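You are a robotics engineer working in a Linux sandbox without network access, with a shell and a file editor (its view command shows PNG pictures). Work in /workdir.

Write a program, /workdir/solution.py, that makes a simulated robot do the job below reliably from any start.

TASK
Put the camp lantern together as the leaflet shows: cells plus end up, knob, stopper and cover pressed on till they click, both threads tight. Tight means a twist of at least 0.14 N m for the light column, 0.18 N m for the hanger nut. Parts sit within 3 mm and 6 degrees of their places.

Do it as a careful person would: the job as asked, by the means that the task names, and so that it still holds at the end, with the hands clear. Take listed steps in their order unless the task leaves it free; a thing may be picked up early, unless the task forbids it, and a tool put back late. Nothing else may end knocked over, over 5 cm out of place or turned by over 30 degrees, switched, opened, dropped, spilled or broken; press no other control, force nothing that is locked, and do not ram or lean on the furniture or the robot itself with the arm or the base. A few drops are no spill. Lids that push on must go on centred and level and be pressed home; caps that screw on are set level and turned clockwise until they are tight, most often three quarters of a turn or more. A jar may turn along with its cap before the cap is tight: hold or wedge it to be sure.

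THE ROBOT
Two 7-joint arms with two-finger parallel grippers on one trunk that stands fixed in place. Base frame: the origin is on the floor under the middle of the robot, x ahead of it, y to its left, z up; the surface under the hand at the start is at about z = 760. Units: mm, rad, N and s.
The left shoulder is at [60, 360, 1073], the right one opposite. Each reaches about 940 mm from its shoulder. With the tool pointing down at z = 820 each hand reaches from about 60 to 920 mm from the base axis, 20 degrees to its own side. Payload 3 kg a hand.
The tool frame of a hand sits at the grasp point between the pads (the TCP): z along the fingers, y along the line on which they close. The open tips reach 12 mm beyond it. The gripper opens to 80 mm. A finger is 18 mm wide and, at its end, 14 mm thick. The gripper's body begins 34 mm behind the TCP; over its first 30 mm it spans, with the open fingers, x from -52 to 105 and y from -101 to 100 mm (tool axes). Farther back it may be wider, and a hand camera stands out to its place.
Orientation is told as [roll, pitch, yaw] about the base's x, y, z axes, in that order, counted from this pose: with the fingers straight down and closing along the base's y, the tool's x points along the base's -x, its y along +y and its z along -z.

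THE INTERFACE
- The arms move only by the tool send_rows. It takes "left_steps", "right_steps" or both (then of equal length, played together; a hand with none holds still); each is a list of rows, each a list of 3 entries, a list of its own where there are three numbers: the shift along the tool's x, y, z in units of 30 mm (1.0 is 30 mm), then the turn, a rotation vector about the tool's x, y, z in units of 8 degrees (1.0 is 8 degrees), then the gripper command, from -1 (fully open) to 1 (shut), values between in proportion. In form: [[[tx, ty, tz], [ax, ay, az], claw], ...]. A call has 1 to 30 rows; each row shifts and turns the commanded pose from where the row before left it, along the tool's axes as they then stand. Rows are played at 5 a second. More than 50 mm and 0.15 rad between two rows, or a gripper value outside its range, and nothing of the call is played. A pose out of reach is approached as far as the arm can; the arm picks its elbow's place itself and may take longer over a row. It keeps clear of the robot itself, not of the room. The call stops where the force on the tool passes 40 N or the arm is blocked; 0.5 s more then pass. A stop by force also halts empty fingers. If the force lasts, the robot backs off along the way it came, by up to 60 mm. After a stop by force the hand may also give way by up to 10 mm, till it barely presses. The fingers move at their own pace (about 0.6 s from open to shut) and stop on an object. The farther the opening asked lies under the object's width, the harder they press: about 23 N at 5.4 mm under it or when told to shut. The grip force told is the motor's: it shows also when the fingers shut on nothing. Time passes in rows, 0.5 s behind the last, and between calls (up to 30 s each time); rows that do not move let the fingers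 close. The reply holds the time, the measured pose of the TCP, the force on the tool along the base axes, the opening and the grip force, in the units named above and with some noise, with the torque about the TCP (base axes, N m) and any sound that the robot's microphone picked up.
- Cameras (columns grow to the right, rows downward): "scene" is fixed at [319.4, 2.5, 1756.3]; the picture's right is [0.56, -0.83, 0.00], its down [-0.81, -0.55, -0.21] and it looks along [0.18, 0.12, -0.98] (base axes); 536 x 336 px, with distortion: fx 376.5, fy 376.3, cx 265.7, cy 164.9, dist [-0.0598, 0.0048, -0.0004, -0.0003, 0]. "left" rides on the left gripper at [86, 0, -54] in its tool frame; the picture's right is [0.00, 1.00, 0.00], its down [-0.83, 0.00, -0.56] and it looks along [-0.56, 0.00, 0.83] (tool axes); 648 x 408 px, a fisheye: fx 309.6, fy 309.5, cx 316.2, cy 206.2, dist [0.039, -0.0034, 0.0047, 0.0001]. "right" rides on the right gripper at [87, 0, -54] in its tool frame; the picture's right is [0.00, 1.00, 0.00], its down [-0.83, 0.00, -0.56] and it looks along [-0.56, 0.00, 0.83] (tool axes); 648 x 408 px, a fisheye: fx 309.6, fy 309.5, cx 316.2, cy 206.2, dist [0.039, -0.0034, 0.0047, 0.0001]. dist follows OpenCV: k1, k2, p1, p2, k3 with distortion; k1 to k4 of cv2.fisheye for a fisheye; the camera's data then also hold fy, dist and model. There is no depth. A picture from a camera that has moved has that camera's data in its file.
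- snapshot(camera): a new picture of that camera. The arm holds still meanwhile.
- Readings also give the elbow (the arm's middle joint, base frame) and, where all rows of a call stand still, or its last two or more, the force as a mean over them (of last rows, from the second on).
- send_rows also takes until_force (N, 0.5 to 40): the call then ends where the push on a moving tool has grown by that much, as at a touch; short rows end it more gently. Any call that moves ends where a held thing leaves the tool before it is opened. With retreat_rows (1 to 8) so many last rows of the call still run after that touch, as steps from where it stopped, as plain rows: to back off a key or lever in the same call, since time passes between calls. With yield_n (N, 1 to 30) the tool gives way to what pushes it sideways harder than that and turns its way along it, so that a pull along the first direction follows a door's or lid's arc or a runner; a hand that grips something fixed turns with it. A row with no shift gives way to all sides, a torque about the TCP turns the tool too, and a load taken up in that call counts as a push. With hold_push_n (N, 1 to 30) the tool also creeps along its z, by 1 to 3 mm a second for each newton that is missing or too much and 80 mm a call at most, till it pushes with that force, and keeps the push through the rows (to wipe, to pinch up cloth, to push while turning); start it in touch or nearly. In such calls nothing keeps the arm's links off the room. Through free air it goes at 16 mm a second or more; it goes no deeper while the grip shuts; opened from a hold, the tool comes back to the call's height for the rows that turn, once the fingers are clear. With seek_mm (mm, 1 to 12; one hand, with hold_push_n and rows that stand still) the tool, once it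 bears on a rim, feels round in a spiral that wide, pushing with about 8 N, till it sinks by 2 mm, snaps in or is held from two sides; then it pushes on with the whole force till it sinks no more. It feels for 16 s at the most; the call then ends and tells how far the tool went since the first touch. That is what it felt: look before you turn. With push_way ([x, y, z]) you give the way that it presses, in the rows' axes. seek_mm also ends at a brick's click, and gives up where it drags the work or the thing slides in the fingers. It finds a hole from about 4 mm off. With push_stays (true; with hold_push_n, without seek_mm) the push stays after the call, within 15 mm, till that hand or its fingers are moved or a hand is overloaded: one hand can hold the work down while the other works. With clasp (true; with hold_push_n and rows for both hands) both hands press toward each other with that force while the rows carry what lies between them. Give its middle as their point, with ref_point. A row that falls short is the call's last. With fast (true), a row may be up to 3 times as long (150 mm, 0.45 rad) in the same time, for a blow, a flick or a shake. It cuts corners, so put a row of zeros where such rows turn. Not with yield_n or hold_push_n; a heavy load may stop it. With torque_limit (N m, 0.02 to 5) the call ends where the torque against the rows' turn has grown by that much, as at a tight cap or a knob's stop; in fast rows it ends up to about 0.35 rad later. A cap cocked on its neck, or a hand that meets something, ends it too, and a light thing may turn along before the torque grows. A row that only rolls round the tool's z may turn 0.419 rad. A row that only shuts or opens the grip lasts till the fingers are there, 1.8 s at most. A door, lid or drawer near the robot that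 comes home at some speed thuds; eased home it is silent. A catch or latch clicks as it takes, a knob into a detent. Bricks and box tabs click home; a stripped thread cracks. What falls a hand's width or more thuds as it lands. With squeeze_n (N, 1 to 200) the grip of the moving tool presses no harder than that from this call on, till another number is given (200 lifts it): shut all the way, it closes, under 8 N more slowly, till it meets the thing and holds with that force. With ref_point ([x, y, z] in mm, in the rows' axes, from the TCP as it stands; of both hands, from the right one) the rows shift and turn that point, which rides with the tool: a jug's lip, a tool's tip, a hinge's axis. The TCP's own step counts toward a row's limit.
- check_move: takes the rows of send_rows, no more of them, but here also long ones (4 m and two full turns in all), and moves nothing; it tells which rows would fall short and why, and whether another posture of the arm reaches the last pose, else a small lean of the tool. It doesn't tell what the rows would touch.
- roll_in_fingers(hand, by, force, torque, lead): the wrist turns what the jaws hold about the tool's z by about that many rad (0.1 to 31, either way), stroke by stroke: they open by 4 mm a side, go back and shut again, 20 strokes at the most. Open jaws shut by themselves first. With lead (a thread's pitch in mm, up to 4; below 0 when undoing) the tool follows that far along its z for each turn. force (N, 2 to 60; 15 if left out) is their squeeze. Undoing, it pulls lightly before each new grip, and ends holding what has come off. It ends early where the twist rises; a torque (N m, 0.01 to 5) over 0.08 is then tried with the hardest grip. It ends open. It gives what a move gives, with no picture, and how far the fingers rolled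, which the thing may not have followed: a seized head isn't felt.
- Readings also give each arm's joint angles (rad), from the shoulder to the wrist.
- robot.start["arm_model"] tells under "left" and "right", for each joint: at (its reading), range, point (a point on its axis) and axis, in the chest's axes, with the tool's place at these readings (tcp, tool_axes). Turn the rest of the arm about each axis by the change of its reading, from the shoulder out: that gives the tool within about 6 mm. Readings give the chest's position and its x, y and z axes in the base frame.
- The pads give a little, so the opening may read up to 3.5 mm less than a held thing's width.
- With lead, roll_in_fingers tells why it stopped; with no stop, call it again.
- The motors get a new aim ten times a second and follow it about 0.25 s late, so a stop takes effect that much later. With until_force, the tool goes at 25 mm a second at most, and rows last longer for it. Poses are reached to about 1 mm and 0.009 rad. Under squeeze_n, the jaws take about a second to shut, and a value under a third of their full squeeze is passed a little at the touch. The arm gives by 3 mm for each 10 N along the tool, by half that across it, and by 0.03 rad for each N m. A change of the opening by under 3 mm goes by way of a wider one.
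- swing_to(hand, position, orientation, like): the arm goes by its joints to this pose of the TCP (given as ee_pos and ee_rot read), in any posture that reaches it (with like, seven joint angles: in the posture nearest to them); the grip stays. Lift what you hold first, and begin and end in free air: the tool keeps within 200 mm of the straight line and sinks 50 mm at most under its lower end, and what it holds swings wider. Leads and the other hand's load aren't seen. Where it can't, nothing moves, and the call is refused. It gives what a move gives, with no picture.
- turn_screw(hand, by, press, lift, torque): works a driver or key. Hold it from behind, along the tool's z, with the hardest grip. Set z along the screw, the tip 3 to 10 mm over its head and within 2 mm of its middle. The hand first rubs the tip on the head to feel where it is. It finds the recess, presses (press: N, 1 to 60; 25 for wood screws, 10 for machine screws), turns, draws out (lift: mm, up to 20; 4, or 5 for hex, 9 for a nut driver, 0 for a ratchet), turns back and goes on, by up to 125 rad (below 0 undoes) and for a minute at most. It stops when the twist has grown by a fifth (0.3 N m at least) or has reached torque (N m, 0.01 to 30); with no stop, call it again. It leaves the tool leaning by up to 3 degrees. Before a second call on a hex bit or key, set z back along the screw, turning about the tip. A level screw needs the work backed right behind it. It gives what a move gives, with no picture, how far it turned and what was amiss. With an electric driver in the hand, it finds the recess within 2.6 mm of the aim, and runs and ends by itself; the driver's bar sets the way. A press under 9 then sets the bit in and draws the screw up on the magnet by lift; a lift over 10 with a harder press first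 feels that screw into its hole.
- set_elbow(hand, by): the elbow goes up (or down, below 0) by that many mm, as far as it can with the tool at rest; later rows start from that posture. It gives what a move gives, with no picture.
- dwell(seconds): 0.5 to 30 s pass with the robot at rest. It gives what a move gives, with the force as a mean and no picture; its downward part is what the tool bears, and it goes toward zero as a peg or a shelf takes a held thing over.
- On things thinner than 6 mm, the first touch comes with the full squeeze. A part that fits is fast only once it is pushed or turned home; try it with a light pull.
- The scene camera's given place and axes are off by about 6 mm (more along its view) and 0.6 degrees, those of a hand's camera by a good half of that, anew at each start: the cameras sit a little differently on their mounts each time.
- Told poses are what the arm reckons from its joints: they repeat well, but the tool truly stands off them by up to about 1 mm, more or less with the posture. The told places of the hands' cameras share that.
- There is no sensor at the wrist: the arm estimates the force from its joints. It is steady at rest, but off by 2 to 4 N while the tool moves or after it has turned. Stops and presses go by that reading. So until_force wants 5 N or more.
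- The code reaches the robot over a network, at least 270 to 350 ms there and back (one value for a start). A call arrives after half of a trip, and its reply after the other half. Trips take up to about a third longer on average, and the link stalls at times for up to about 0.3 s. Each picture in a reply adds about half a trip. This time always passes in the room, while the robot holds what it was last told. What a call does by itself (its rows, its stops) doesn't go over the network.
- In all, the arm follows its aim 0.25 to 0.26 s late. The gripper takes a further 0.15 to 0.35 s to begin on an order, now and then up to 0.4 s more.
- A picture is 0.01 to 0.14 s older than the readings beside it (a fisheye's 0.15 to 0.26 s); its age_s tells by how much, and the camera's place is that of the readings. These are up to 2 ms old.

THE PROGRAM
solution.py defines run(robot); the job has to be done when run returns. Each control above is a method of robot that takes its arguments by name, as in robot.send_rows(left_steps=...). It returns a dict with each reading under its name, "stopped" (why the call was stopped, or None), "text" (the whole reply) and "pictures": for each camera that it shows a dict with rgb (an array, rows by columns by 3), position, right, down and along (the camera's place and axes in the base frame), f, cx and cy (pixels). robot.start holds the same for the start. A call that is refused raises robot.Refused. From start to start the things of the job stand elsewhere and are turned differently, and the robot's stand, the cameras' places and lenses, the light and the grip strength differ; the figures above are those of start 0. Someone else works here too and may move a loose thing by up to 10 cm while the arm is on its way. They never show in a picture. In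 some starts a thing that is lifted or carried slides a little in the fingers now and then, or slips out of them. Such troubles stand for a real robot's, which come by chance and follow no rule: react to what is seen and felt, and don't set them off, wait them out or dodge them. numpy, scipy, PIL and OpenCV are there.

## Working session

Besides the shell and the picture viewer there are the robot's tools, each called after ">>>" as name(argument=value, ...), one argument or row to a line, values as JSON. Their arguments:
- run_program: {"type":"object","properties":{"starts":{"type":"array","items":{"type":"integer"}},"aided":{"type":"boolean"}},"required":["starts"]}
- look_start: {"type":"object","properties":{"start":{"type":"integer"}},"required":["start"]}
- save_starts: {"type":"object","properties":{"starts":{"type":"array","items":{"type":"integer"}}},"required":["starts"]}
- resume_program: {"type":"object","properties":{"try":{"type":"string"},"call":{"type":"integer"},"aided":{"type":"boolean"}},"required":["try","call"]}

Start 0 reads:
time: 0.0
left_ee_pos: [554.0, 295.2, 1023.2]
left_ee_rot: [0.0, 0.0, -0.002]
left_ft_force: [0.0, 0.0, 0.0]
left_ft_torque: [0.0, 0.0, 0.0]
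left_width: 80.0
left_finger_force: 0.1
left_joint angles: [0.077, -0.091, 0.054, 2.306, 0.005, 0.927, 0.126]
left_elbow: [113.0, 352.1, 1395.1]
right_ee_pos: [600.2, -189.4, 1089.7]
right_ee_rot: [0.0, 0.0, -0.001]
right_ft_force: [0.0, 0.0, 0.0]
right_ft_torque: [0.0, 0.0, 0.0]
right_width: 80.0
right_finger_force: 0.0
right_joint angles: [0.229, 0.044, 0.079, 1.967, -0.003, 1.131, 0.311]
right_elbow: [152.1, -331.9, 1385.1]
chest position: [-0.2, -0.1, 1073.0]
chest axes: [[1.0, -0.0002, 0.0], [0.0002, 1.0, 0.0], [0.0, 0.0, 1.0]]
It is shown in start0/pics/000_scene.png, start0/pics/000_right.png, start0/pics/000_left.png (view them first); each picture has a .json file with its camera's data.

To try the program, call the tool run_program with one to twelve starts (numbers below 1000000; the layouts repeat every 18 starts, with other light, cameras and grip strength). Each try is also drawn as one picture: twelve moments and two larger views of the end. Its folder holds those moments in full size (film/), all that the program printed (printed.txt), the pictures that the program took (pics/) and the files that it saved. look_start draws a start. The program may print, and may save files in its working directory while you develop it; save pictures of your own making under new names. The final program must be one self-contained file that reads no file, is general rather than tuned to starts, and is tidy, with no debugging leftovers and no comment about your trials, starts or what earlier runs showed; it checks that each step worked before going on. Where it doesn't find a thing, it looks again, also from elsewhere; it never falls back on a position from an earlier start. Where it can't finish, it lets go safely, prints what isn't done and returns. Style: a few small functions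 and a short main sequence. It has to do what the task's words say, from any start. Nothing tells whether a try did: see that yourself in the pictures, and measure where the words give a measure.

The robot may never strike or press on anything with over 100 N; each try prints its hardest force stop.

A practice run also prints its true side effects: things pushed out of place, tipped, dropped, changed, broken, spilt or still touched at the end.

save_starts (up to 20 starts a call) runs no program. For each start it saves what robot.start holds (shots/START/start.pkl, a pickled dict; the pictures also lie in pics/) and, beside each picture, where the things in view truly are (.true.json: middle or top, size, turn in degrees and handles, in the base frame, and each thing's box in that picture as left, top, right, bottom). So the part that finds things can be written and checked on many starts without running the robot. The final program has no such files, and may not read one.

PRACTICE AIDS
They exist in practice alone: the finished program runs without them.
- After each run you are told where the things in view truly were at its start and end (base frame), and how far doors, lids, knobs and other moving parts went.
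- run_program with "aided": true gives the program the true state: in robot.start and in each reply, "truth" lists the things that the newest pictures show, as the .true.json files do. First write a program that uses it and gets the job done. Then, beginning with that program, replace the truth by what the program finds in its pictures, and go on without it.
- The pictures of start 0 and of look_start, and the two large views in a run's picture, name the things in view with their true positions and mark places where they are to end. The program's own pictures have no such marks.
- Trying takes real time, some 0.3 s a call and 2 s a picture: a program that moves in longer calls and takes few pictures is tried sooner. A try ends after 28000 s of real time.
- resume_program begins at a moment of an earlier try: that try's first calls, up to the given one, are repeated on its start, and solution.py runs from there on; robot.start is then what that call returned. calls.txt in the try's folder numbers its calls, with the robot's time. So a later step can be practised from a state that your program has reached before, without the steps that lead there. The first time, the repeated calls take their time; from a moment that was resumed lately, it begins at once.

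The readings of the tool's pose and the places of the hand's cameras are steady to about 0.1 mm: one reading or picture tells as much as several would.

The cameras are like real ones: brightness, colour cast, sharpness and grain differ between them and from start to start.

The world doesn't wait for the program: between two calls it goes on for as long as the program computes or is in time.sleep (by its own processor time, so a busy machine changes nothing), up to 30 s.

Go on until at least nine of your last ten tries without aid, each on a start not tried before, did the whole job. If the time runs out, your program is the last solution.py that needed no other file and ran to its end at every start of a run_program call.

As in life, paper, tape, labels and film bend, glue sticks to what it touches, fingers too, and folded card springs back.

```bash
cd /workdir; ls -laR . | head -50; cat start0/pics/*.json; nproc; free -g; python3 -V
```

```text
.:
total 16
drwxr-xr-x  4 agent agent 4096 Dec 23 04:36 .
drwxr-xr-x 22 root  root  4096 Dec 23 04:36 ..
drwxr-xr-x  2 agent agent 4096 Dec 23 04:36 pics
drwxr-xr-x  3 agent agent 4096 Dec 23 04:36 start0

./pics:
total 8
drwxr-xr-x 2 agent agent 4096 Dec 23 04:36 .
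drwxr-xr-x 4 agent agent 4096 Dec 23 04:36 ..

./start0:
total 12
drwxr-xr-x 3 agent agent 4096 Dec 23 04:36 .
drwxr-xr-x 4 agent agent 4096 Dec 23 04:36 ..
drwxr-xr-x 2 agent agent 4096 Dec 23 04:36 pics

./start0/pics:
total 1140
drwxr-xr-x 2 agent agent   4096 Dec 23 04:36 .
drwxr-xr-x 3 agent agent   4096 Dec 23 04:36 ..
-rw-r--r-- 1 agent agent    270 Jan  1  1970 000_left.json
-rw-r--r-- 1 agent agent 426046 Jan  1  1970 000_left.png
-rw-r--r-- 1 agent agent    271 Jan  1  1970 000_right.json
-rw-r--r-- 1 agent agent 387763 Jan  1  1970 000_right.png
-rw-r--r-- 1 agent agent    274 Jan  1  1970 000_scene.json
-rw-r--r-- 1 agent agent 325547 Jan  1  1970 000_scene.png
{"position": [467.0, 294.8, 1076.8], "right": [0.0011, 1.0, -0.0006], "down": [0.8268, -0.0007, 0.5624], "along": [0.5624, -0.0011, -0.8268], "f": 309.6, "cx": 316.2, "cy": 206.2, "fy": 309.5, "dist": [0.039, -0.0034, 0.0047, 0.0001], "model": "fisheye", "age_s": 0.235}{"position": [513.1, -188.8, 1143.8], "right": [0.0011, 1.0, -0.0008], "down": [0.8265, -0.0004, 0.5628], "along": [0.5628, -0.0012, -0.8265], "f": 309.6, "cx": 316.2, "cy": 206.2, "fy": 309.5, "dist": [0.039, -0.0034, 0.0047, 0.0001], "model": "fisheye", "age_s": 0.226}{"position": [319.4, 2.5, 1756.3], "right": [0.5584, -0.8295, 0.0], "down": [-0.8107, -0.5458, -0.2117], "along": [0.1757, 0.1182, -0.9773], "f": 376.5, "cx": 265.7, "cy": 164.9, "fy": 376.3, "dist": [-0.0598, 0.0048, -0.0004, -0.0003, 0], "model": "radial", "age_s": 0.035}2
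               total        used        free      shared  buff/cache   available
Mem:               3           0           3           0           0           3
Swap:              0           0           0
Python 3.13.15
```

View /workdir/start0/pics/000_scene.png

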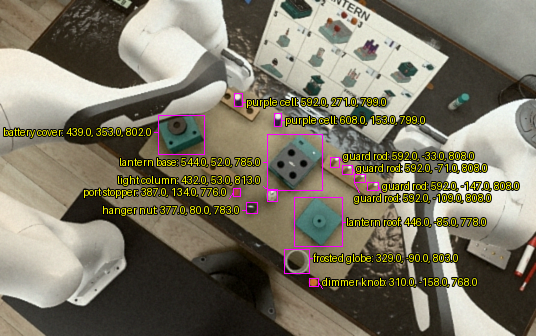

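View /workdir/start0/pics/000_right.png

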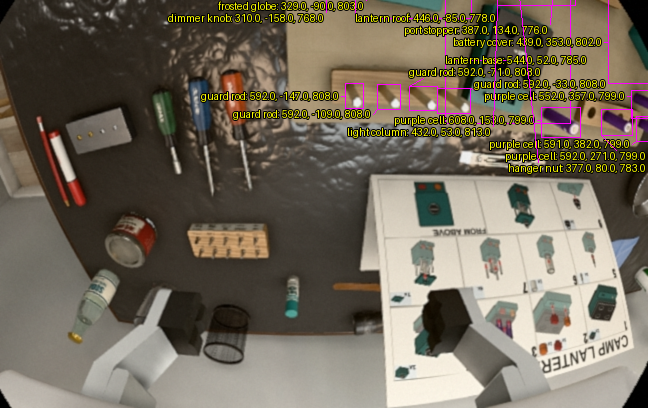

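View /workdir/start0/pics/000_left.png

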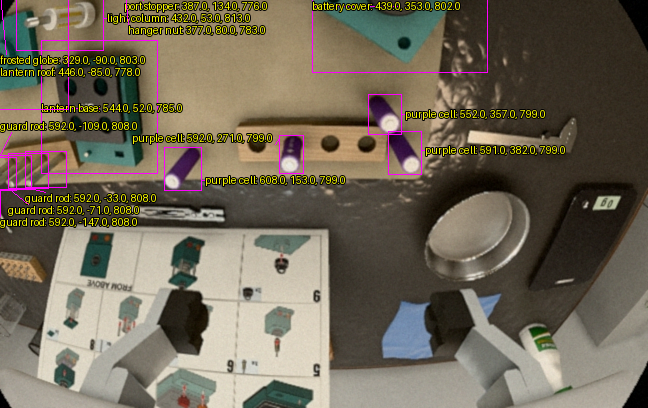

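>>> save_starts(
  starts=[0,1,2,3,4,5,6,7,8,9,10,11,12,13,14,15,16,17],
)

```text
shots/0: start.pkl, pics/000_scene.true.json, pics/000_right.true.json, pics/000_left.true.json
shots/1: start.pkl, pics/000_scene.true.json, pics/000_right.true.json, pics/000_left.true.json
shots/2: start.pkl, pics/000_scene.true.json, pics/000_right.true.json, pics/000_left.true.json
shots/3: start.pkl, pics/000_scene.true.json, pics/000_right.true.json, pics/000_left.true.json
shots/4: start.pkl, pics/000_scene.true.json, pics/000_right.true.json, pics/000_left.true.json
shots/5: start.pkl, pics/000_scene.true.json, pics/000_right.true.json, pics/000_left.true.json
shots/6: start.pkl, pics/000_scene.true.json, pics/000_right.true.json, pics/000_left.true.json
shots/7: start.pkl, pics/000_scene.true.json, pics/000_right.true.json, pics/000_left.true.json
shots/8: start.pkl, pics/000_scene.true.json, pics/000_right.true.json, pics/000_left.true.json
shots/9: start.pkl, pics/000_scene.true.json, pics/000_right.true.json, pics/000_left.true.json
shots/10: start.pkl, pics/000_scene.true.json, pics/000_right.true.json, pics/000_left.true.json
shots/11: start.pkl, pics/000_scene.true.json, pics/000_right.true.json, pics/000_left.true.json
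shots/12: start.pkl, pics/000_scene.true.json, pics/000_right.true.json, pics/000_left.true.json
shots/13: start.pkl, pics/000_scene.true.json, pics/000_right.true.json, pics/000_left.true.json
shots/14: start.pkl, pics/000_scene.true.json, pics/000_right.true.json, pics/000_left.true.json
shots/15: start.pkl, pics/000_scene.true.json, pics/000_right.true.json, pics/000_left.true.json
shots/16: start.pkl, pics/000_scene.true.json, pics/000_right.true.json, pics/000_left.true.json
shots/17: start.pkl, pics/000_scene.true.json, pics/000_right.true.json, pics/000_left.true.json
```

>>> look_start(
  start=1,
)

```text
time: 0.0
left_ee_pos: [640.9, 276.2, 1094.0]
left_ee_rot: [0.0, -0.002, -0.002]
left_ft_force: [0.0, 0.0, 0.0]
left_ft_torque: [0.0, 0.0, 0.0]
left_width: 80.1
left_finger_force: 0.0
left_joint angles: [0.082, 0.099, 0.063, 1.885, -0.007, 1.155, 0.147]
left_elbow: [173.2, 344.9, 1379.0]
right_ee_pos: [495.0, -164.7, 1070.1]
right_ee_rot: [0.0, 0.0, -0.002]
right_ft_force: [0.0, 0.0, 0.0]
right_ft_torque: [0.0, 0.0, 0.0]
right_width: 80.1
right_finger_force: 0.1
right_joint angles: [0.302, -0.209, 0.115, 2.306, 0.028, 1.044, 0.401]
right_elbow: [70.9, -347.0, 1398.9]
chest position: [-0.1, -0.1, 1073.0]
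chest axes: [[1.0, -0.0002, 0.0], [0.0002, 1.0, 0.0], [0.0, 0.0, 1.0]]
pictures: runs/002_start1/pics/000_scene.png, runs/002_start1/pics/000_right.png, runs/002_start1/pics/000_left.png
```

```bash
cd /workdir; ls -R shots/0 runs; python3 -c "
import json
d=json.load(open('shots/0/pics/000_scene.true.json'))
print(type(d))
for t in (d if isinstance(d,list) else d.items()): print(t)
import pickle
s=pickle.load(open('shots/0/start.pkl','rb'))
for k,v in s.items():
    if k!='pictures': print(k,v)
print({k:[a for a in v] for k,v in s['pictures'].items()})
"; pip list 2>/dev/null; which gcc g++ cc
```

```text
runs:
002_start1

runs/002_start1:
pics

runs/002_start1/pics:
000_left.json
000_left.png
000_right.json
000_right.png
000_scene.json
000_scene.png

shots/0:
pics
start.pkl

shots/0/pics:
000_left.json
000_left.png
000_left.true.json
000_right.json
000_right.png
000_right.true.json
000_scene.json
000_scene.png
000_scene.true.json
<class 'dict'>
('time_s', 0.0)
('things', [{'name': 'lantern base', 'centre': [544.0, 52.0, 785.0], 'size': [92.0, 124.0, 38.0], 'yaw': 82.0, 'tilt': 0, 'foot_top_z': [766.0, 804.0], 'box': [267, 134, 322, 190]}, {'name': 'purple cell', 'centre': [591.0, 382.0, 799.0], 'size': [18.0, 18.0, 66.0], 'yaw': 165.0, 'tilt': 0, 'foot_top_z': [766.0, 831.0]}, {'name': 'purple cell', 'centre': [552.0, 357.0, 799.0], 'size': [18.0, 18.0, 66.0], 'yaw': 157.0, 'tilt': 0, 'foot_top_z': [766.0, 831.0]}, {'name': 'purple cell', 'centre': [592.0, 271.0, 799.0], 'size': [18.0, 18.0, 66.0], 'yaw': -90.0, 'tilt': 0, 'foot_top_z': [766.0, 831.0], 'box': [234, 93, 242, 106]}, {'name': 'purple cell', 'centre': [608.0, 153.0, 799.0], 'size': [18.0, 18.0, 66.0], 'yaw': 41.0, 'tilt': 0, 'foot_top_z': [766.0, 831.0], 'box': [274, 113, 281, 126]}, {'name': 'frosted globe',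 'centre': [329.0, -90.0, 803.0], 'size': [57.0, 57.0, 74.0], 'yaw': -124.0, 'tilt': 0, 'foot_top_z': [766.0, 840.0], 'box': [284, 249, 309, 273]}, {'name': 'guard rod', 'centre': [592.0, -33.0, 808.0], 'size': [10.0, 10.0, 85.0], 'yaw': -90.0, 'tilt': 0, 'foot_top_z': [766.0, 851.0], 'box': [330, 157, 339, 167]}, {'name': 'guard rod', 'centre': [592.0, -71.0, 808.0], 'size': [10.0, 10.0, 85.0], 'yaw': -90.0, 'tilt': 0, 'foot_top_z': [766.0, 851.0], 'box': [342, 165, 352, 174]}, {'name': 'guard rod', 'centre': [592.0, -109.0, 808.0], 'size': [10.0, 10.0, 85.0], 'yaw': -90.0, 'tilt': 0, 'foot_top_z': [766.0, 851.0], 'box': [354, 174, 365, 182]}, {'name': 'guard rod', 'centre': [592.0, -147.0, 808.0], 'size': [10.0, 10.0, 85.0], 'yaw': -90.0, 'tilt': 0, 'foot_top_z': [766.0, 851.0], 'box': [367, 182, 378, 190]}, {'name': 'lantern roof', 'centre': [446.0, -85.0, 778.0], 'size': [92.0, 92.0, 25.0], 'yaw': 85.0, 'tilt': 0, 'foot_top_z': [766.0, 791.0], 'box': [294, 197, 342, 246]}, {'name': 'dimmer knob', 'centre': [310.0, -158.0, 768.0], 'size': [20.0, 20.0, 16.0], 'yaw': -175.0, 'tilt': 0, 'foot_top_z': [760.0, 776.0], 'box': [309, 278, 318, 286]}, {'name': 'port stopper', 'centre': [387.0, 134.0, 776.0], 'size': [20.0, 14.0, 21.0], 'yaw': -153.0, 'tilt': 0, 'foot_top_z': [766.0, 787.0], 'box': [233, 188, 240, 196]}, {'name': 'battery cover', 'centre': [439.0, 353.0, 802.0], 'size': [92.0, 92.0, 72.0], 'yaw': 149.0, 'tilt': 0, 'foot_top_z': [766.0, 838.0], 'box': [158, 115, 204, 154]}, {'name': 'light column', 'centre': [432.0, 53.0, 813.0], 'size': [26.0, 26.0, 94.0], 'yaw': -177.0, 'tilt': 0, 'foot_top_z': [766.0, 860.0], 'box': [267, 189, 277, 201]}, {'name': 'hanger nut', 'centre': [377.0, 80.0, 783.0], 'size': [28.0, 28.0, 34.0], 'yaw': -66.0, 'tilt': 0, 'foot_top_z':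 [766.0, 800.0], 'box': [246, 202, 257, 213]}])
stopped None
text time: 0.0
left_ee_pos: [554.0, 295.2, 1023.2]
left_ee_rot: [0.0, 0.0, -0.002]
left_ft_force: [0.0, 0.0, 0.0]
left_ft_torque: [0.0, 0.0, 0.0]
left_width: 80.0
left_finger_force: 0.1
left_joint angles: [0.077, -0.091, 0.054, 2.306, 0.005, 0.927, 0.126]
left_elbow: [113.0, 352.1, 1395.1]
right_ee_pos: [600.2, -189.4, 1089.7]
right_ee_rot: [0.0, 0.0, -0.001]
right_ft_force: [0.0, 0.0, 0.0]
right_ft_torque: [0.0, 0.0, 0.0]
right_width: 80.0
right_finger_force: 0.0
right_joint angles: [0.229, 0.044, 0.079, 1.967, -0.003, 1.131, 0.311]
right_elbow: [152.1, -331.9, 1385.1]
chest position: [-0.2, -0.1, 1073.0]
chest axes: [[1.0, -0.0002, 0.0], [0.0002, 1.0, 0.0], [0.0, 0.0, 1.0]]
time 0.0
left_ee_pos [554.0, 295.2, 1023.2]
left_ee_rot [0.0, 0.0, -0.002]
left_ft_force [0.0, 0.0, 0.0]
left_ft_torque [0.0, 0.0, 0.0]
left_width 80.0
left_finger_force 0.1
left_joint angles [0.077, -0.091, 0.054, 2.306, 0.005, 0.927, 0.126]
left_elbow [113.0, 352.1, 1395.1]
right_ee_pos [600.2, -189.4, 1089.7]
right_ee_rot [0.0, 0.0, -0.001]
right_ft_force [0.0, 0.0, 0.0]
right_ft_torque [0.0, 0.0, 0.0]
right_width 80.0
right_finger_force 0.0
right_joint angles [0.229, 0.044, 0.079, 1.967, -0.003, 1.131, 0.311]
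right_elbow [152.1, -331.9, 1385.1]
chest position [-0.2, -0.1, 1073.0]
chest axes [[1.0, -0.0002, 0.0], [0.0002, 1.0, 0.0], [0.0, 0.0, 1.0]]
arm_model {'left': {'at': [0.07592, -0.09023, 0.05358, 2.30575, 0.00576, 0.92642, 0.12479], 'range': [[-2.86234, 2.86234], [-1.72788, 1.72788], [-2.86234, 2.86234], [0.10472, 3.03687], [-2.86234, 2.86234], [-0.57596, 3.12414], [-3.64774, 2.07694]], 'point': [[60.0, 360.0, 0.0], [60.0, 360.0, 0.0], [31.6, 362.2, 314.7], [113.1, 351.5, 322.1], [466.7, 306.4, 157.2], [466.7, 306.4, 157.2], [553.9, 295.3, 50.2]], 'axis': [[0.0, 0.0, -1.0], [0.0759, 0.9971, 0.0], [0.0898, -0.0068, -0.9959], [0.1289, 0.9916, 0.0048], [-0.7929, 0.1002, 0.6011], [0.1255, 0.9921, 0.0002], [0.0006, -0.0003, 1.0]], 'slides': [False, False, False, False, False, False, False], 'tcp': [553.9, 295.4, -49.8], 'tool_axes': [[-1.0, 0.001, 0.0006], [0.001, 1.0, 0.0003], [-0.0006, 0.0003, -1.0]]}, 'right': {'at': [0.22951, 0.04276, 0.07784, 1.96734, -0.00384, 1.13167, 0.30997], 'range': [[-2.86234, 2.86234], [-1.72788, 1.72788], [-2.86234, 2.86234], [0.10472, 3.03687], [-2.86234, 2.86234], [-0.57596, 3.12414], [-3.64774, 2.07694]], 'point': [[60.0, -360.0, 0.0], [60.0, -360.0, 0.0], [73.2, -356.9, 315.7], [151.7, -332.0, 312.2], [516.3, -216.0, 223.6], [516.3, -216.0, 223.6], [600.2, -189.2, 116.6]], 'axis': [[0.0, 0.0, 1.0], [-0.2274, 0.9738, 0.0], [0.0417, 0.0097, 0.9991], [-0.3025, 0.9532, 0.0033], [0.8623, 0.2751, -0.4253], [-0.304, 0.9527, -0.0001], [0.0, -0.0001, -1.0]], 'slides': [False, False, False, False, False, False, False], 'tcp': [600.2, -189.2, 16.6], 'tool_axes': [[-1.0, 0.0011, 0.0], [0.0011, 1.0, -0.0001], [0.0, -0.0001, -1.0]]}}
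{'scene': ['position', 'right', 'down', 'along', 'f', 'cx', 'cy', 'fy', 'dist', 'model', 'age_s', 'rgb'], 'right': ['position', 'right', 'down', 'along', 'f', 'cx', 'cy', 'fy', 'dist', 'model', 'age_s', 'rgb'], 'left': ['position', 'right', 'down', 'along', 'f', 'cx', 'cy', 'fy', 'dist', 'model', 'age_s', 'rgb']}which: no gcc in (/usr/local/sbin:/usr/local/bin:/usr/sbin:/usr/bin:/sbin:/bin)
which: no g++ in (/usr/local/sbin:/usr/local/bin:/usr/sbin:/usr/bin:/sbin:/bin)
which: no cc in (/usr/local/sbin:/usr/local/bin:/usr/sbin:/usr/bin:/sbin:/bin)
```

View /workdir/runs/002_start1/pics/000_scene.png

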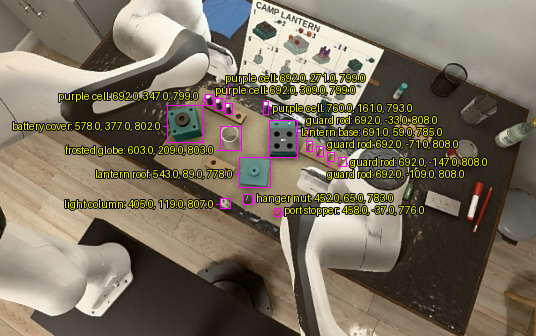

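```bash
cd /workdir; python3 -c "
import json,pickle
for i in range(18):
    print('---',i)
    seen={}
    for c in ['scene','left','right']:
        d=json.load(open(f'shots/{i}/pics/000_{c}.true.json'))
        for t in d['things']:
            seen[(t['name'],tuple(t['centre']))]=t
    s=pickle.load(open(f'shots/{i}/start.pkl','rb'))
    print(s['left_ee_pos'],s['right_ee_pos'],s['pictures']['scene']['position'], s['chest position'],len(seen))
    for k in sorted(seen):
        t=seen[k]
        print('  ',t['name'][:14].ljust(14),t['centre'],t['size'],t['yaw'],t['tilt'],t['foot_top_z'], {a:b for a,b in t.items() if a not in ('name','centre','size','yaw','tilt','foot_top_z','box')} or '')
" > survey.txt; head -120 survey.txt; python3 -c "
import numpy, scipy, cv2, PIL; print(numpy.__version__, scipy.__version__, cv2.__version__, PIL.__version__)"; python3 -c "import matplotlib" ; python3 -c "import torch"; python3 -c "import sklearn"; python3 -c "import numba"
```

```text
--- 0
[554.0, 295.2, 1023.2] [600.2, -189.4, 1089.7] [ 319.4    2.5 1756.3] [-0.2, -0.1, 1073.0] 16
   battery cover  [439.0, 353.0, 802.0] [92.0, 92.0, 72.0] 149.0 0 [766.0, 838.0] 
   dimmer knob    [310.0, -158.0, 768.0] [20.0, 20.0, 16.0] -175.0 0 [760.0, 776.0] 
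   frosted globe  [329.0, -90.0, 803.0] [57.0, 57.0, 74.0] -124.0 0 [766.0, 840.0] 
   guard rod      [592.0, -147.0, 808.0] [10.0, 10.0, 85.0] -90.0 0 [766.0, 851.0] 
   guard rod      [592.0, -109.0, 808.0] [10.0, 10.0, 85.0] -90.0 0 [766.0, 851.0] 
   guard rod      [592.0, -71.0, 808.0] [10.0, 10.0, 85.0] -90.0 0 [766.0, 851.0] 
   guard rod      [592.0, -33.0, 808.0] [10.0, 10.0, 85.0] -90.0 0 [766.0, 851.0] 
   hanger nut     [377.0, 80.0, 783.0] [28.0, 28.0, 34.0] -66.0 0 [766.0, 800.0] 
   lantern base   [544.0, 52.0, 785.0] [92.0, 124.0, 38.0] 82.0 0 [766.0, 804.0] 
   lantern roof   [446.0, -85.0, 778.0] [92.0, 92.0, 25.0] 85.0 0 [766.0, 791.0] 
   light column   [432.0, 53.0, 813.0] [26.0, 26.0, 94.0] -177.0 0 [766.0, 860.0] 
   port stopper   [387.0, 134.0, 776.0] [20.0, 14.0, 21.0] -153.0 0 [766.0, 787.0] 
   purple cell    [552.0, 357.0, 799.0] [18.0, 18.0, 66.0] 157.0 0 [766.0, 831.0] 
   purple cell    [591.0, 382.0, 799.0] [18.0, 18.0, 66.0] 165.0 0 [766.0, 831.0] 
   purple cell    [592.0, 271.0, 799.0] [18.0, 18.0, 66.0] -90.0 0 [766.0, 831.0] 
   purple cell    [608.0, 153.0, 799.0] [18.0, 18.0, 66.0] 41.0 0 [766.0, 831.0] 
--- 1
[640.9, 276.2, 1094.0] [495.0, -164.7, 1070.1] [ 314.7  -81.3 1726.9] [-0.1, -0.1, 1073.0] 16
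   battery cover  [578.0, 377.0, 802.0] [92.0, 92.0, 72.0] 42.0 0 [766.0, 838.0] 
   dimmer knob    [538.0, -201.0, 774.0] [20.0, 20.0, 16.0] -105.0 0 [766.0, 782.0] 
   frosted globe  [603.0, 209.0, 803.0] [57.0, 57.0, 74.0] -120.0 0 [766.0, 840.0] 
   guard rod      [692.0, -147.0, 808.0] [10.0, 10.0, 85.0] -90.0 0 [766.0, 851.0] 
   guard rod      [692.0, -109.0, 808.0] [10.0, 10.0, 85.0] -90.0 0 [766.0, 851.0] 
   guard rod      [692.0, -71.0, 808.0] [10.0, 10.0, 85.0] -90.0 0 [766.0, 851.0] 
   guard rod      [692.0, -33.0, 808.0] [10.0, 10.0, 85.0] -90.0 0 [766.0, 851.0] 
   hanger nut     [452.0, 65.0, 783.0] [28.0, 28.0, 34.0] 12.0 0 [766.0, 800.0] 
   lantern base   [691.0, 59.0, 785.0] [92.0, 124.0, 38.0] 117.0 0 [766.0, 804.0] 
   lantern roof   [543.0, 89.0, 778.0] [92.0, 92.0, 25.0] -69.0 0 [766.0, 791.0] 
   light column   [405.0, 119.0, 807.0] [26.0, 26.0, 94.0] 42.0 0 [760.0, 854.0] 
   port stopper   [458.0, -37.0, 776.0] [20.0, 14.0, 21.0] 62.0 0 [766.0, 787.0] 
   purple cell    [692.0, 271.0, 799.0] [18.0, 18.0, 66.0] -90.0 0 [766.0, 831.0] 
   purple cell    [692.0, 309.0, 799.0] [18.0, 18.0, 66.0] -90.0 0 [766.0, 831.0] 
   purple cell    [692.0, 347.0, 799.0] [18.0, 18.0, 66.0] -90.0 0 [766.0, 831.0] 
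   purple cell    [760.0, 161.0, 793.0] [18.0, 18.0, 66.0] -78.0 0 [760.0, 825.0] 
--- 2
[604.7, 164.8, 1089.3] [496.6, -340.0, 1053.1] [ 442.3 -223.2 1741.3] [0.0, 0.0, 1072.9] 16
   battery cover  [672.0, 229.0, 802.0] [92.0, 92.0, 72.0] 92.0 0 [766.0, 838.0] 
   dimmer knob    [723.0, -216.0, 774.0] [20.0, 20.0, 16.0] -46.0 0 [766.0, 782.0] 
   frosted globe  [551.0, -45.0, 803.0] [57.0, 57.0, 74.0] -4.0 0 [766.0, 840.0] 
   guard rod      [792.0, -297.0, 808.0] [10.0, 10.0, 85.0] -90.0 0 [766.0, 851.0] 
   guard rod      [792.0, -259.0, 808.0] [10.0, 10.0, 85.0] -90.0 0 [766.0, 851.0] 
   guard rod      [792.0, -221.0, 808.0] [10.0, 10.0, 85.0] -90.0 0 [766.0, 851.0] 
   guard rod      [792.0, -183.0, 808.0] [10.0, 10.0, 85.0] -90.0 0 [766.0, 851.0] 
   hanger nut     [553.0, -245.0, 783.0] [28.0, 28.0, 34.0] 178.0 0 [766.0, 800.0] 
   lantern base   [775.0, -32.0, 785.0] [92.0, 124.0, 38.0] 88.0 0 [766.0, 804.0] 
   lantern roof   [675.0, -307.0, 778.0] [92.0, 92.0, 25.0] 99.0 0 [766.0, 791.0] 
   light column   [686.0, 101.0, 813.0] [26.0, 26.0, 94.0] 22.0 0 [766.0, 860.0] 
   port stopper   [543.0, -119.0, 776.0] [20.0, 14.0, 21.0] -107.0 0 [766.0, 787.0] 
   purple cell    [734.0, -133.0, 799.0] [18.0, 18.0, 66.0] -5.0 0 [766.0, 831.0] 
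   purple cell    [772.0, 234.0, 799.0] [18.0, 18.0, 66.0] 72.0 0 [766.0, 831.0] 
   purple cell    [792.0, 121.0, 799.0] [18.0, 18.0, 66.0] -90.0 0 [766.0, 831.0] 
   purple cell    [792.0, 159.0, 799.0] [18.0, 18.0, 66.0] -90.0 0 [766.0, 831.0] 
--- 3
[615.9, 292.5, 1023.2] [655.0, -220.4, 1019.8] [ 210.7 -674.4 1070.7] [0.0, -0.0, 1072.8] 16
   battery cover  [500.0, 357.0, 802.0] [92.0, 92.0, 72.0] 93.0 0 [766.0, 838.0] 
   dimmer knob    [397.0, -122.0, 774.0] [20.0, 20.0, 16.0] 2.0 0 [766.0, 782.0] 
   frosted globe  [364.0, 54.0, 802.0] [57.0, 57.0, 74.0] -156.0 12 [758.0, 846.0] 
   guard rod      [642.0, -147.0, 808.0] [10.0, 10.0, 85.0] -90.0 0 [766.0, 851.0] 
   guard rod      [642.0, -109.0, 808.0] [10.0, 10.0, 85.0] -90.0 0 [766.0, 851.0] 
   guard rod      [642.0, -71.0, 808.0] [10.0, 10.0, 85.0] -90.0 0 [766.0, 851.0] 
   guard rod      [642.0, -33.0, 808.0] [10.0, 10.0, 85.0] -90.0 0 [766.0, 851.0] 
   hanger nut     [561.0, -78.0, 783.0] [28.0, 28.0, 34.0] 166.0 0 [766.0, 800.0] 
   lantern base   [601.0, 95.0, 785.0] [92.0, 124.0, 38.0] 8.0 0 [766.0, 804.0] 
   lantern roof   [508.0, -219.0, 778.0] [92.0, 92.0, 25.0] -90.0 0 [766.0, 791.0] 
   light column   [463.0, -16.0, 813.0] [26.0, 26.0, 94.0] -110.0 0 [766.0, 860.0] 
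   port stopper   [544.0, -2.0, 776.0] [20.0, 14.0, 21.0] -78.0 0 [766.0, 787.0] 
   purple cell    [642.0, 309.0, 799.0] [18.0, 18.0, 66.0] -90.0 0 [766.0, 831.0] 
   purple cell    [642.0, 347.0, 799.0] [18.0, 18.0, 66.0] -90.0 0 [766.0, 831.0] 
   purple cell    [686.0, 234.0, 799.0] [18.0, 18.0, 66.0] 135.0 0 [766.0, 831.0] 
   purple cell    [727.0, 102.0, 778.0] [18.0, 18.0, 66.0] 113.0 74 [756.0, 799.0] 
--- 4
[616.0, 230.5, 1029.2] [608.9, -252.0, 1032.9] [  57.7  130.3 2079. ] [0.1, -0.2, 1073.0] 16
   battery cover  [506.0, 415.0, 802.0] [92.0, 92.0, 72.0] -140.0 0 [766.0, 838.0] 
   dimmer knob    [461.0, 191.0, 774.0] [20.0, 20.0, 16.0] -149.0 0 [766.0, 782.0] 
   frosted globe  [446.0, 276.0, 803.0] [57.0, 57.0, 74.0] -163.0 0 [766.0, 840.0] 
   guard rod      [685.0, -106.0, 808.0] [10.0, 10.0, 85.0] -92.0 0 [766.0, 851.0] 
   guard rod      [686.0, -68.0, 808.0] [10.0, 10.0, 85.0] -92.0 0 [766.0, 851.0] 
   guard rod      [687.0, -30.0, 808.0] [10.0, 10.0, 85.0] -92.0 0 [766.0, 851.0] 
   guard rod      [689.0, 8.0, 808.0] [10.0, 10.0, 85.0] -92.0 0 [766.0, 851.0] 
   hanger nut     [527.0, -156.0, 783.0] [28.0, 28.0, 34.0] -76.0 0 [766.0, 800.0] 
   lantern base   [695.0, 100.0, 785.0] [92.0, 124.0, 38.0] 85.0 0 [766.0, 804.0] 
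   lantern roof   [611.0, -99.0, 778.0] [92.0, 92.0, 25.0] 174.0 0 [766.0, 791.0] 
   light column   [536.0, 173.0, 813.0] [26.0, 26.0, 94.0] -60.0 0 [766.0, 860.0] 
   port stopper   [435.0, -45.0, 776.0] [20.0, 14.0, 21.0] -52.0 0 [766.0, 787.0] 
   purple cell    [697.0, 273.0, 799.0] [18.0, 18.0, 66.0] -92.0 0 [766.0, 831.0] 
   purple cell    [699.0, 311.0, 799.0] [18.0, 18.0, 66.0] -92.0 0 [766.0, 831.0] 
   purple cell    [700.0, 349.0, 799.0] [18.0, 18.0, 66.0] -92.0 0 [766.0, 831.0] 
   purple cell    [701.0, 387.0, 799.0] [18.0, 18.0, 66.0] -92.0 0 [766.0, 831.0] 
--- 5
[504.4, 137.5, 1093.1] [500.3, -352.9, 1086.5] [ 469.7 -212.3 1753.6] [0.0, 0.0, 1073.0] 16
   battery cover  [620.0, 271.0, 802.0] [92.0, 92.0, 72.0] 70.0 0 [766.0, 838.0] 
   dimmer knob    [721.0, -218.0, 774.0] [20.0, 20.0, 16.0] -72.0 0 [766.0, 782.0] 
   frosted globe  [509.0, -155.0, 801.0] [57.0, 57.0, 74.0] 49.0 10 [758.0, 845.0] 
   guard rod      [792.0, -247.0, 808.0] [10.0, 10.0, 85.0] -90.0 0 [766.0, 851.0] 
   guard rod      [792.0, -209.0, 808.0] [10.0, 10.0, 85.0] -90.0 0 [766.0, 851.0] 
   guard rod      [792.0, -171.0, 808.0] [10.0, 10.0, 85.0] -90.0 0 [766.0, 851.0] 
   guard rod      [792.0, -133.0, 808.0] [10.0, 10.0, 85.0] -90.0 0 [766.0, 851.0] 
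   hanger nut     [707.0, -290.0, 783.0] [28.0, 28.0, 34.0] -76.0 0 [766.0, 800.0] 
   lantern base   [787.0, -38.0, 785.0] [92.0, 124.0, 38.0] 159.0 0 [766.0, 804.0] 
   lantern roof   [585.0, -289.0, 778.0] [92.0, 92.0, 25.0] -15.0 0 [766.0, 791.0] 
   light column   [578.0, -60.0, 813.0] [26.0, 26.0, 94.0] -56.0 0 [766.0, 860.0] 
   port stopper   [681.0, -135.0, 776.0] [20.0, 14.0, 21.0] 98.0 0 [766.0, 787.0] 
   purple cell    [792.0, 133.0, 799.0] [18.0, 18.0, 66.0] -90.0 0 [766.0, 831.0] 
   purple cell    [792.0, 171.0, 799.0] [18.0, 18.0, 66.0] -90.0 0 [766.0, 831.0] 
   purple cell    [792.0, 209.0, 799.0] [18.0, 18.0, 66.0] -90.0 0 [766.0, 831.0] 
   purple cell    [792.0, 247.0, 799.0] [18.0, 18.0, 66.0] -90.0 0 [766.0, 831.0] 
--- 6
[498.2, 295.9, 1055.7] [651.2, -243.6, 1051.9] [ 377.7 -134.9 1741. ] [-0.2, -0.1, 1073.0] 16
   battery cover  [519.0, 431.0, 802.0] [92.0, 92.0, 72.0] -138.0 0 [766.0, 838.0] 
   dimmer knob    [552.0, 92.0, 774.0] [20.0, 20.0, 16.0] -88.0 0 [766.0, 782.0] 
   frosted globe  [414.0, 240.0, 802.0] [57.0, 57.0, 74.0] 153.0 11 [758.0, 846.0] 
   guard rod      [702.0, 15.0, 808.0] [10.0, 10.0, 85.0] -88.0 0 [766.0, 851.0] 
   guard rod      [703.0, -23.0, 808.0] [10.0, 10.0, 85.0] -88.0 0 [766.0, 851.0] 
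   guard rod      [705.0, -61.0, 808.0] [10.0, 10.0, 85.0] -88.0 0 [766.0, 851.0] 
   guard rod      [706.0, -99.0, 808.0] [10.0, 10.0, 85.0] -88.0 0 [766.0, 851.0] 
   hanger nut     [446.0, 42.0, 783.0] [28.0, 28.0, 34.0] -131.0 0 [766.0, 800.0] 
   lantern base   [681.0, 101.0, 785.0] [92.0, 124.0, 38.0] 73.0 0 [766.0, 804.0] 
   lantern roof   [560.0, -129.0, 778.0] [92.0, 92.0, 25.0] 125.0 0 [766.0, 791.0] 
2.3.5 1.16.1 4.12.0 12.3.0Traceback (most recent call last):
  File "<string>", line 1, in <module>
    import matplotlib
ModuleNotFoundError: No module named 'matplotlib'
Traceback (most recent call last):
  File "<string>", line 1, in <module>
    import torch
ModuleNotFoundError: No module named 'torch'
Traceback (most recent call last):
  File "<string>", line 1, in <module>
    import sklearn
ModuleNotFoundError: No module named 'sklearn'
Traceback (most recent call last):
  File "<string>", line 1, in <module>
    import numba
ModuleNotFoundError: No module named 'numba'
```

```bash
cd /workdir; mkdir -p v; python3 -c "
import pickle,cv2,numpy as np
ims=[pickle.load(open(f'shots/{i}/start.pkl','rb'))['pictures']['scene']['rgb'] for i in range(18)]
for k in range(2):
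    a=ims[9*k:9*k+9]
    m=np.vstack([np.hstack(a[3*r:3*r+3]) for r in range(3)])
    cv2.imwrite(f'v/scenes{k}.png',m[...,::-1])
"
```

```text
(no output)
```

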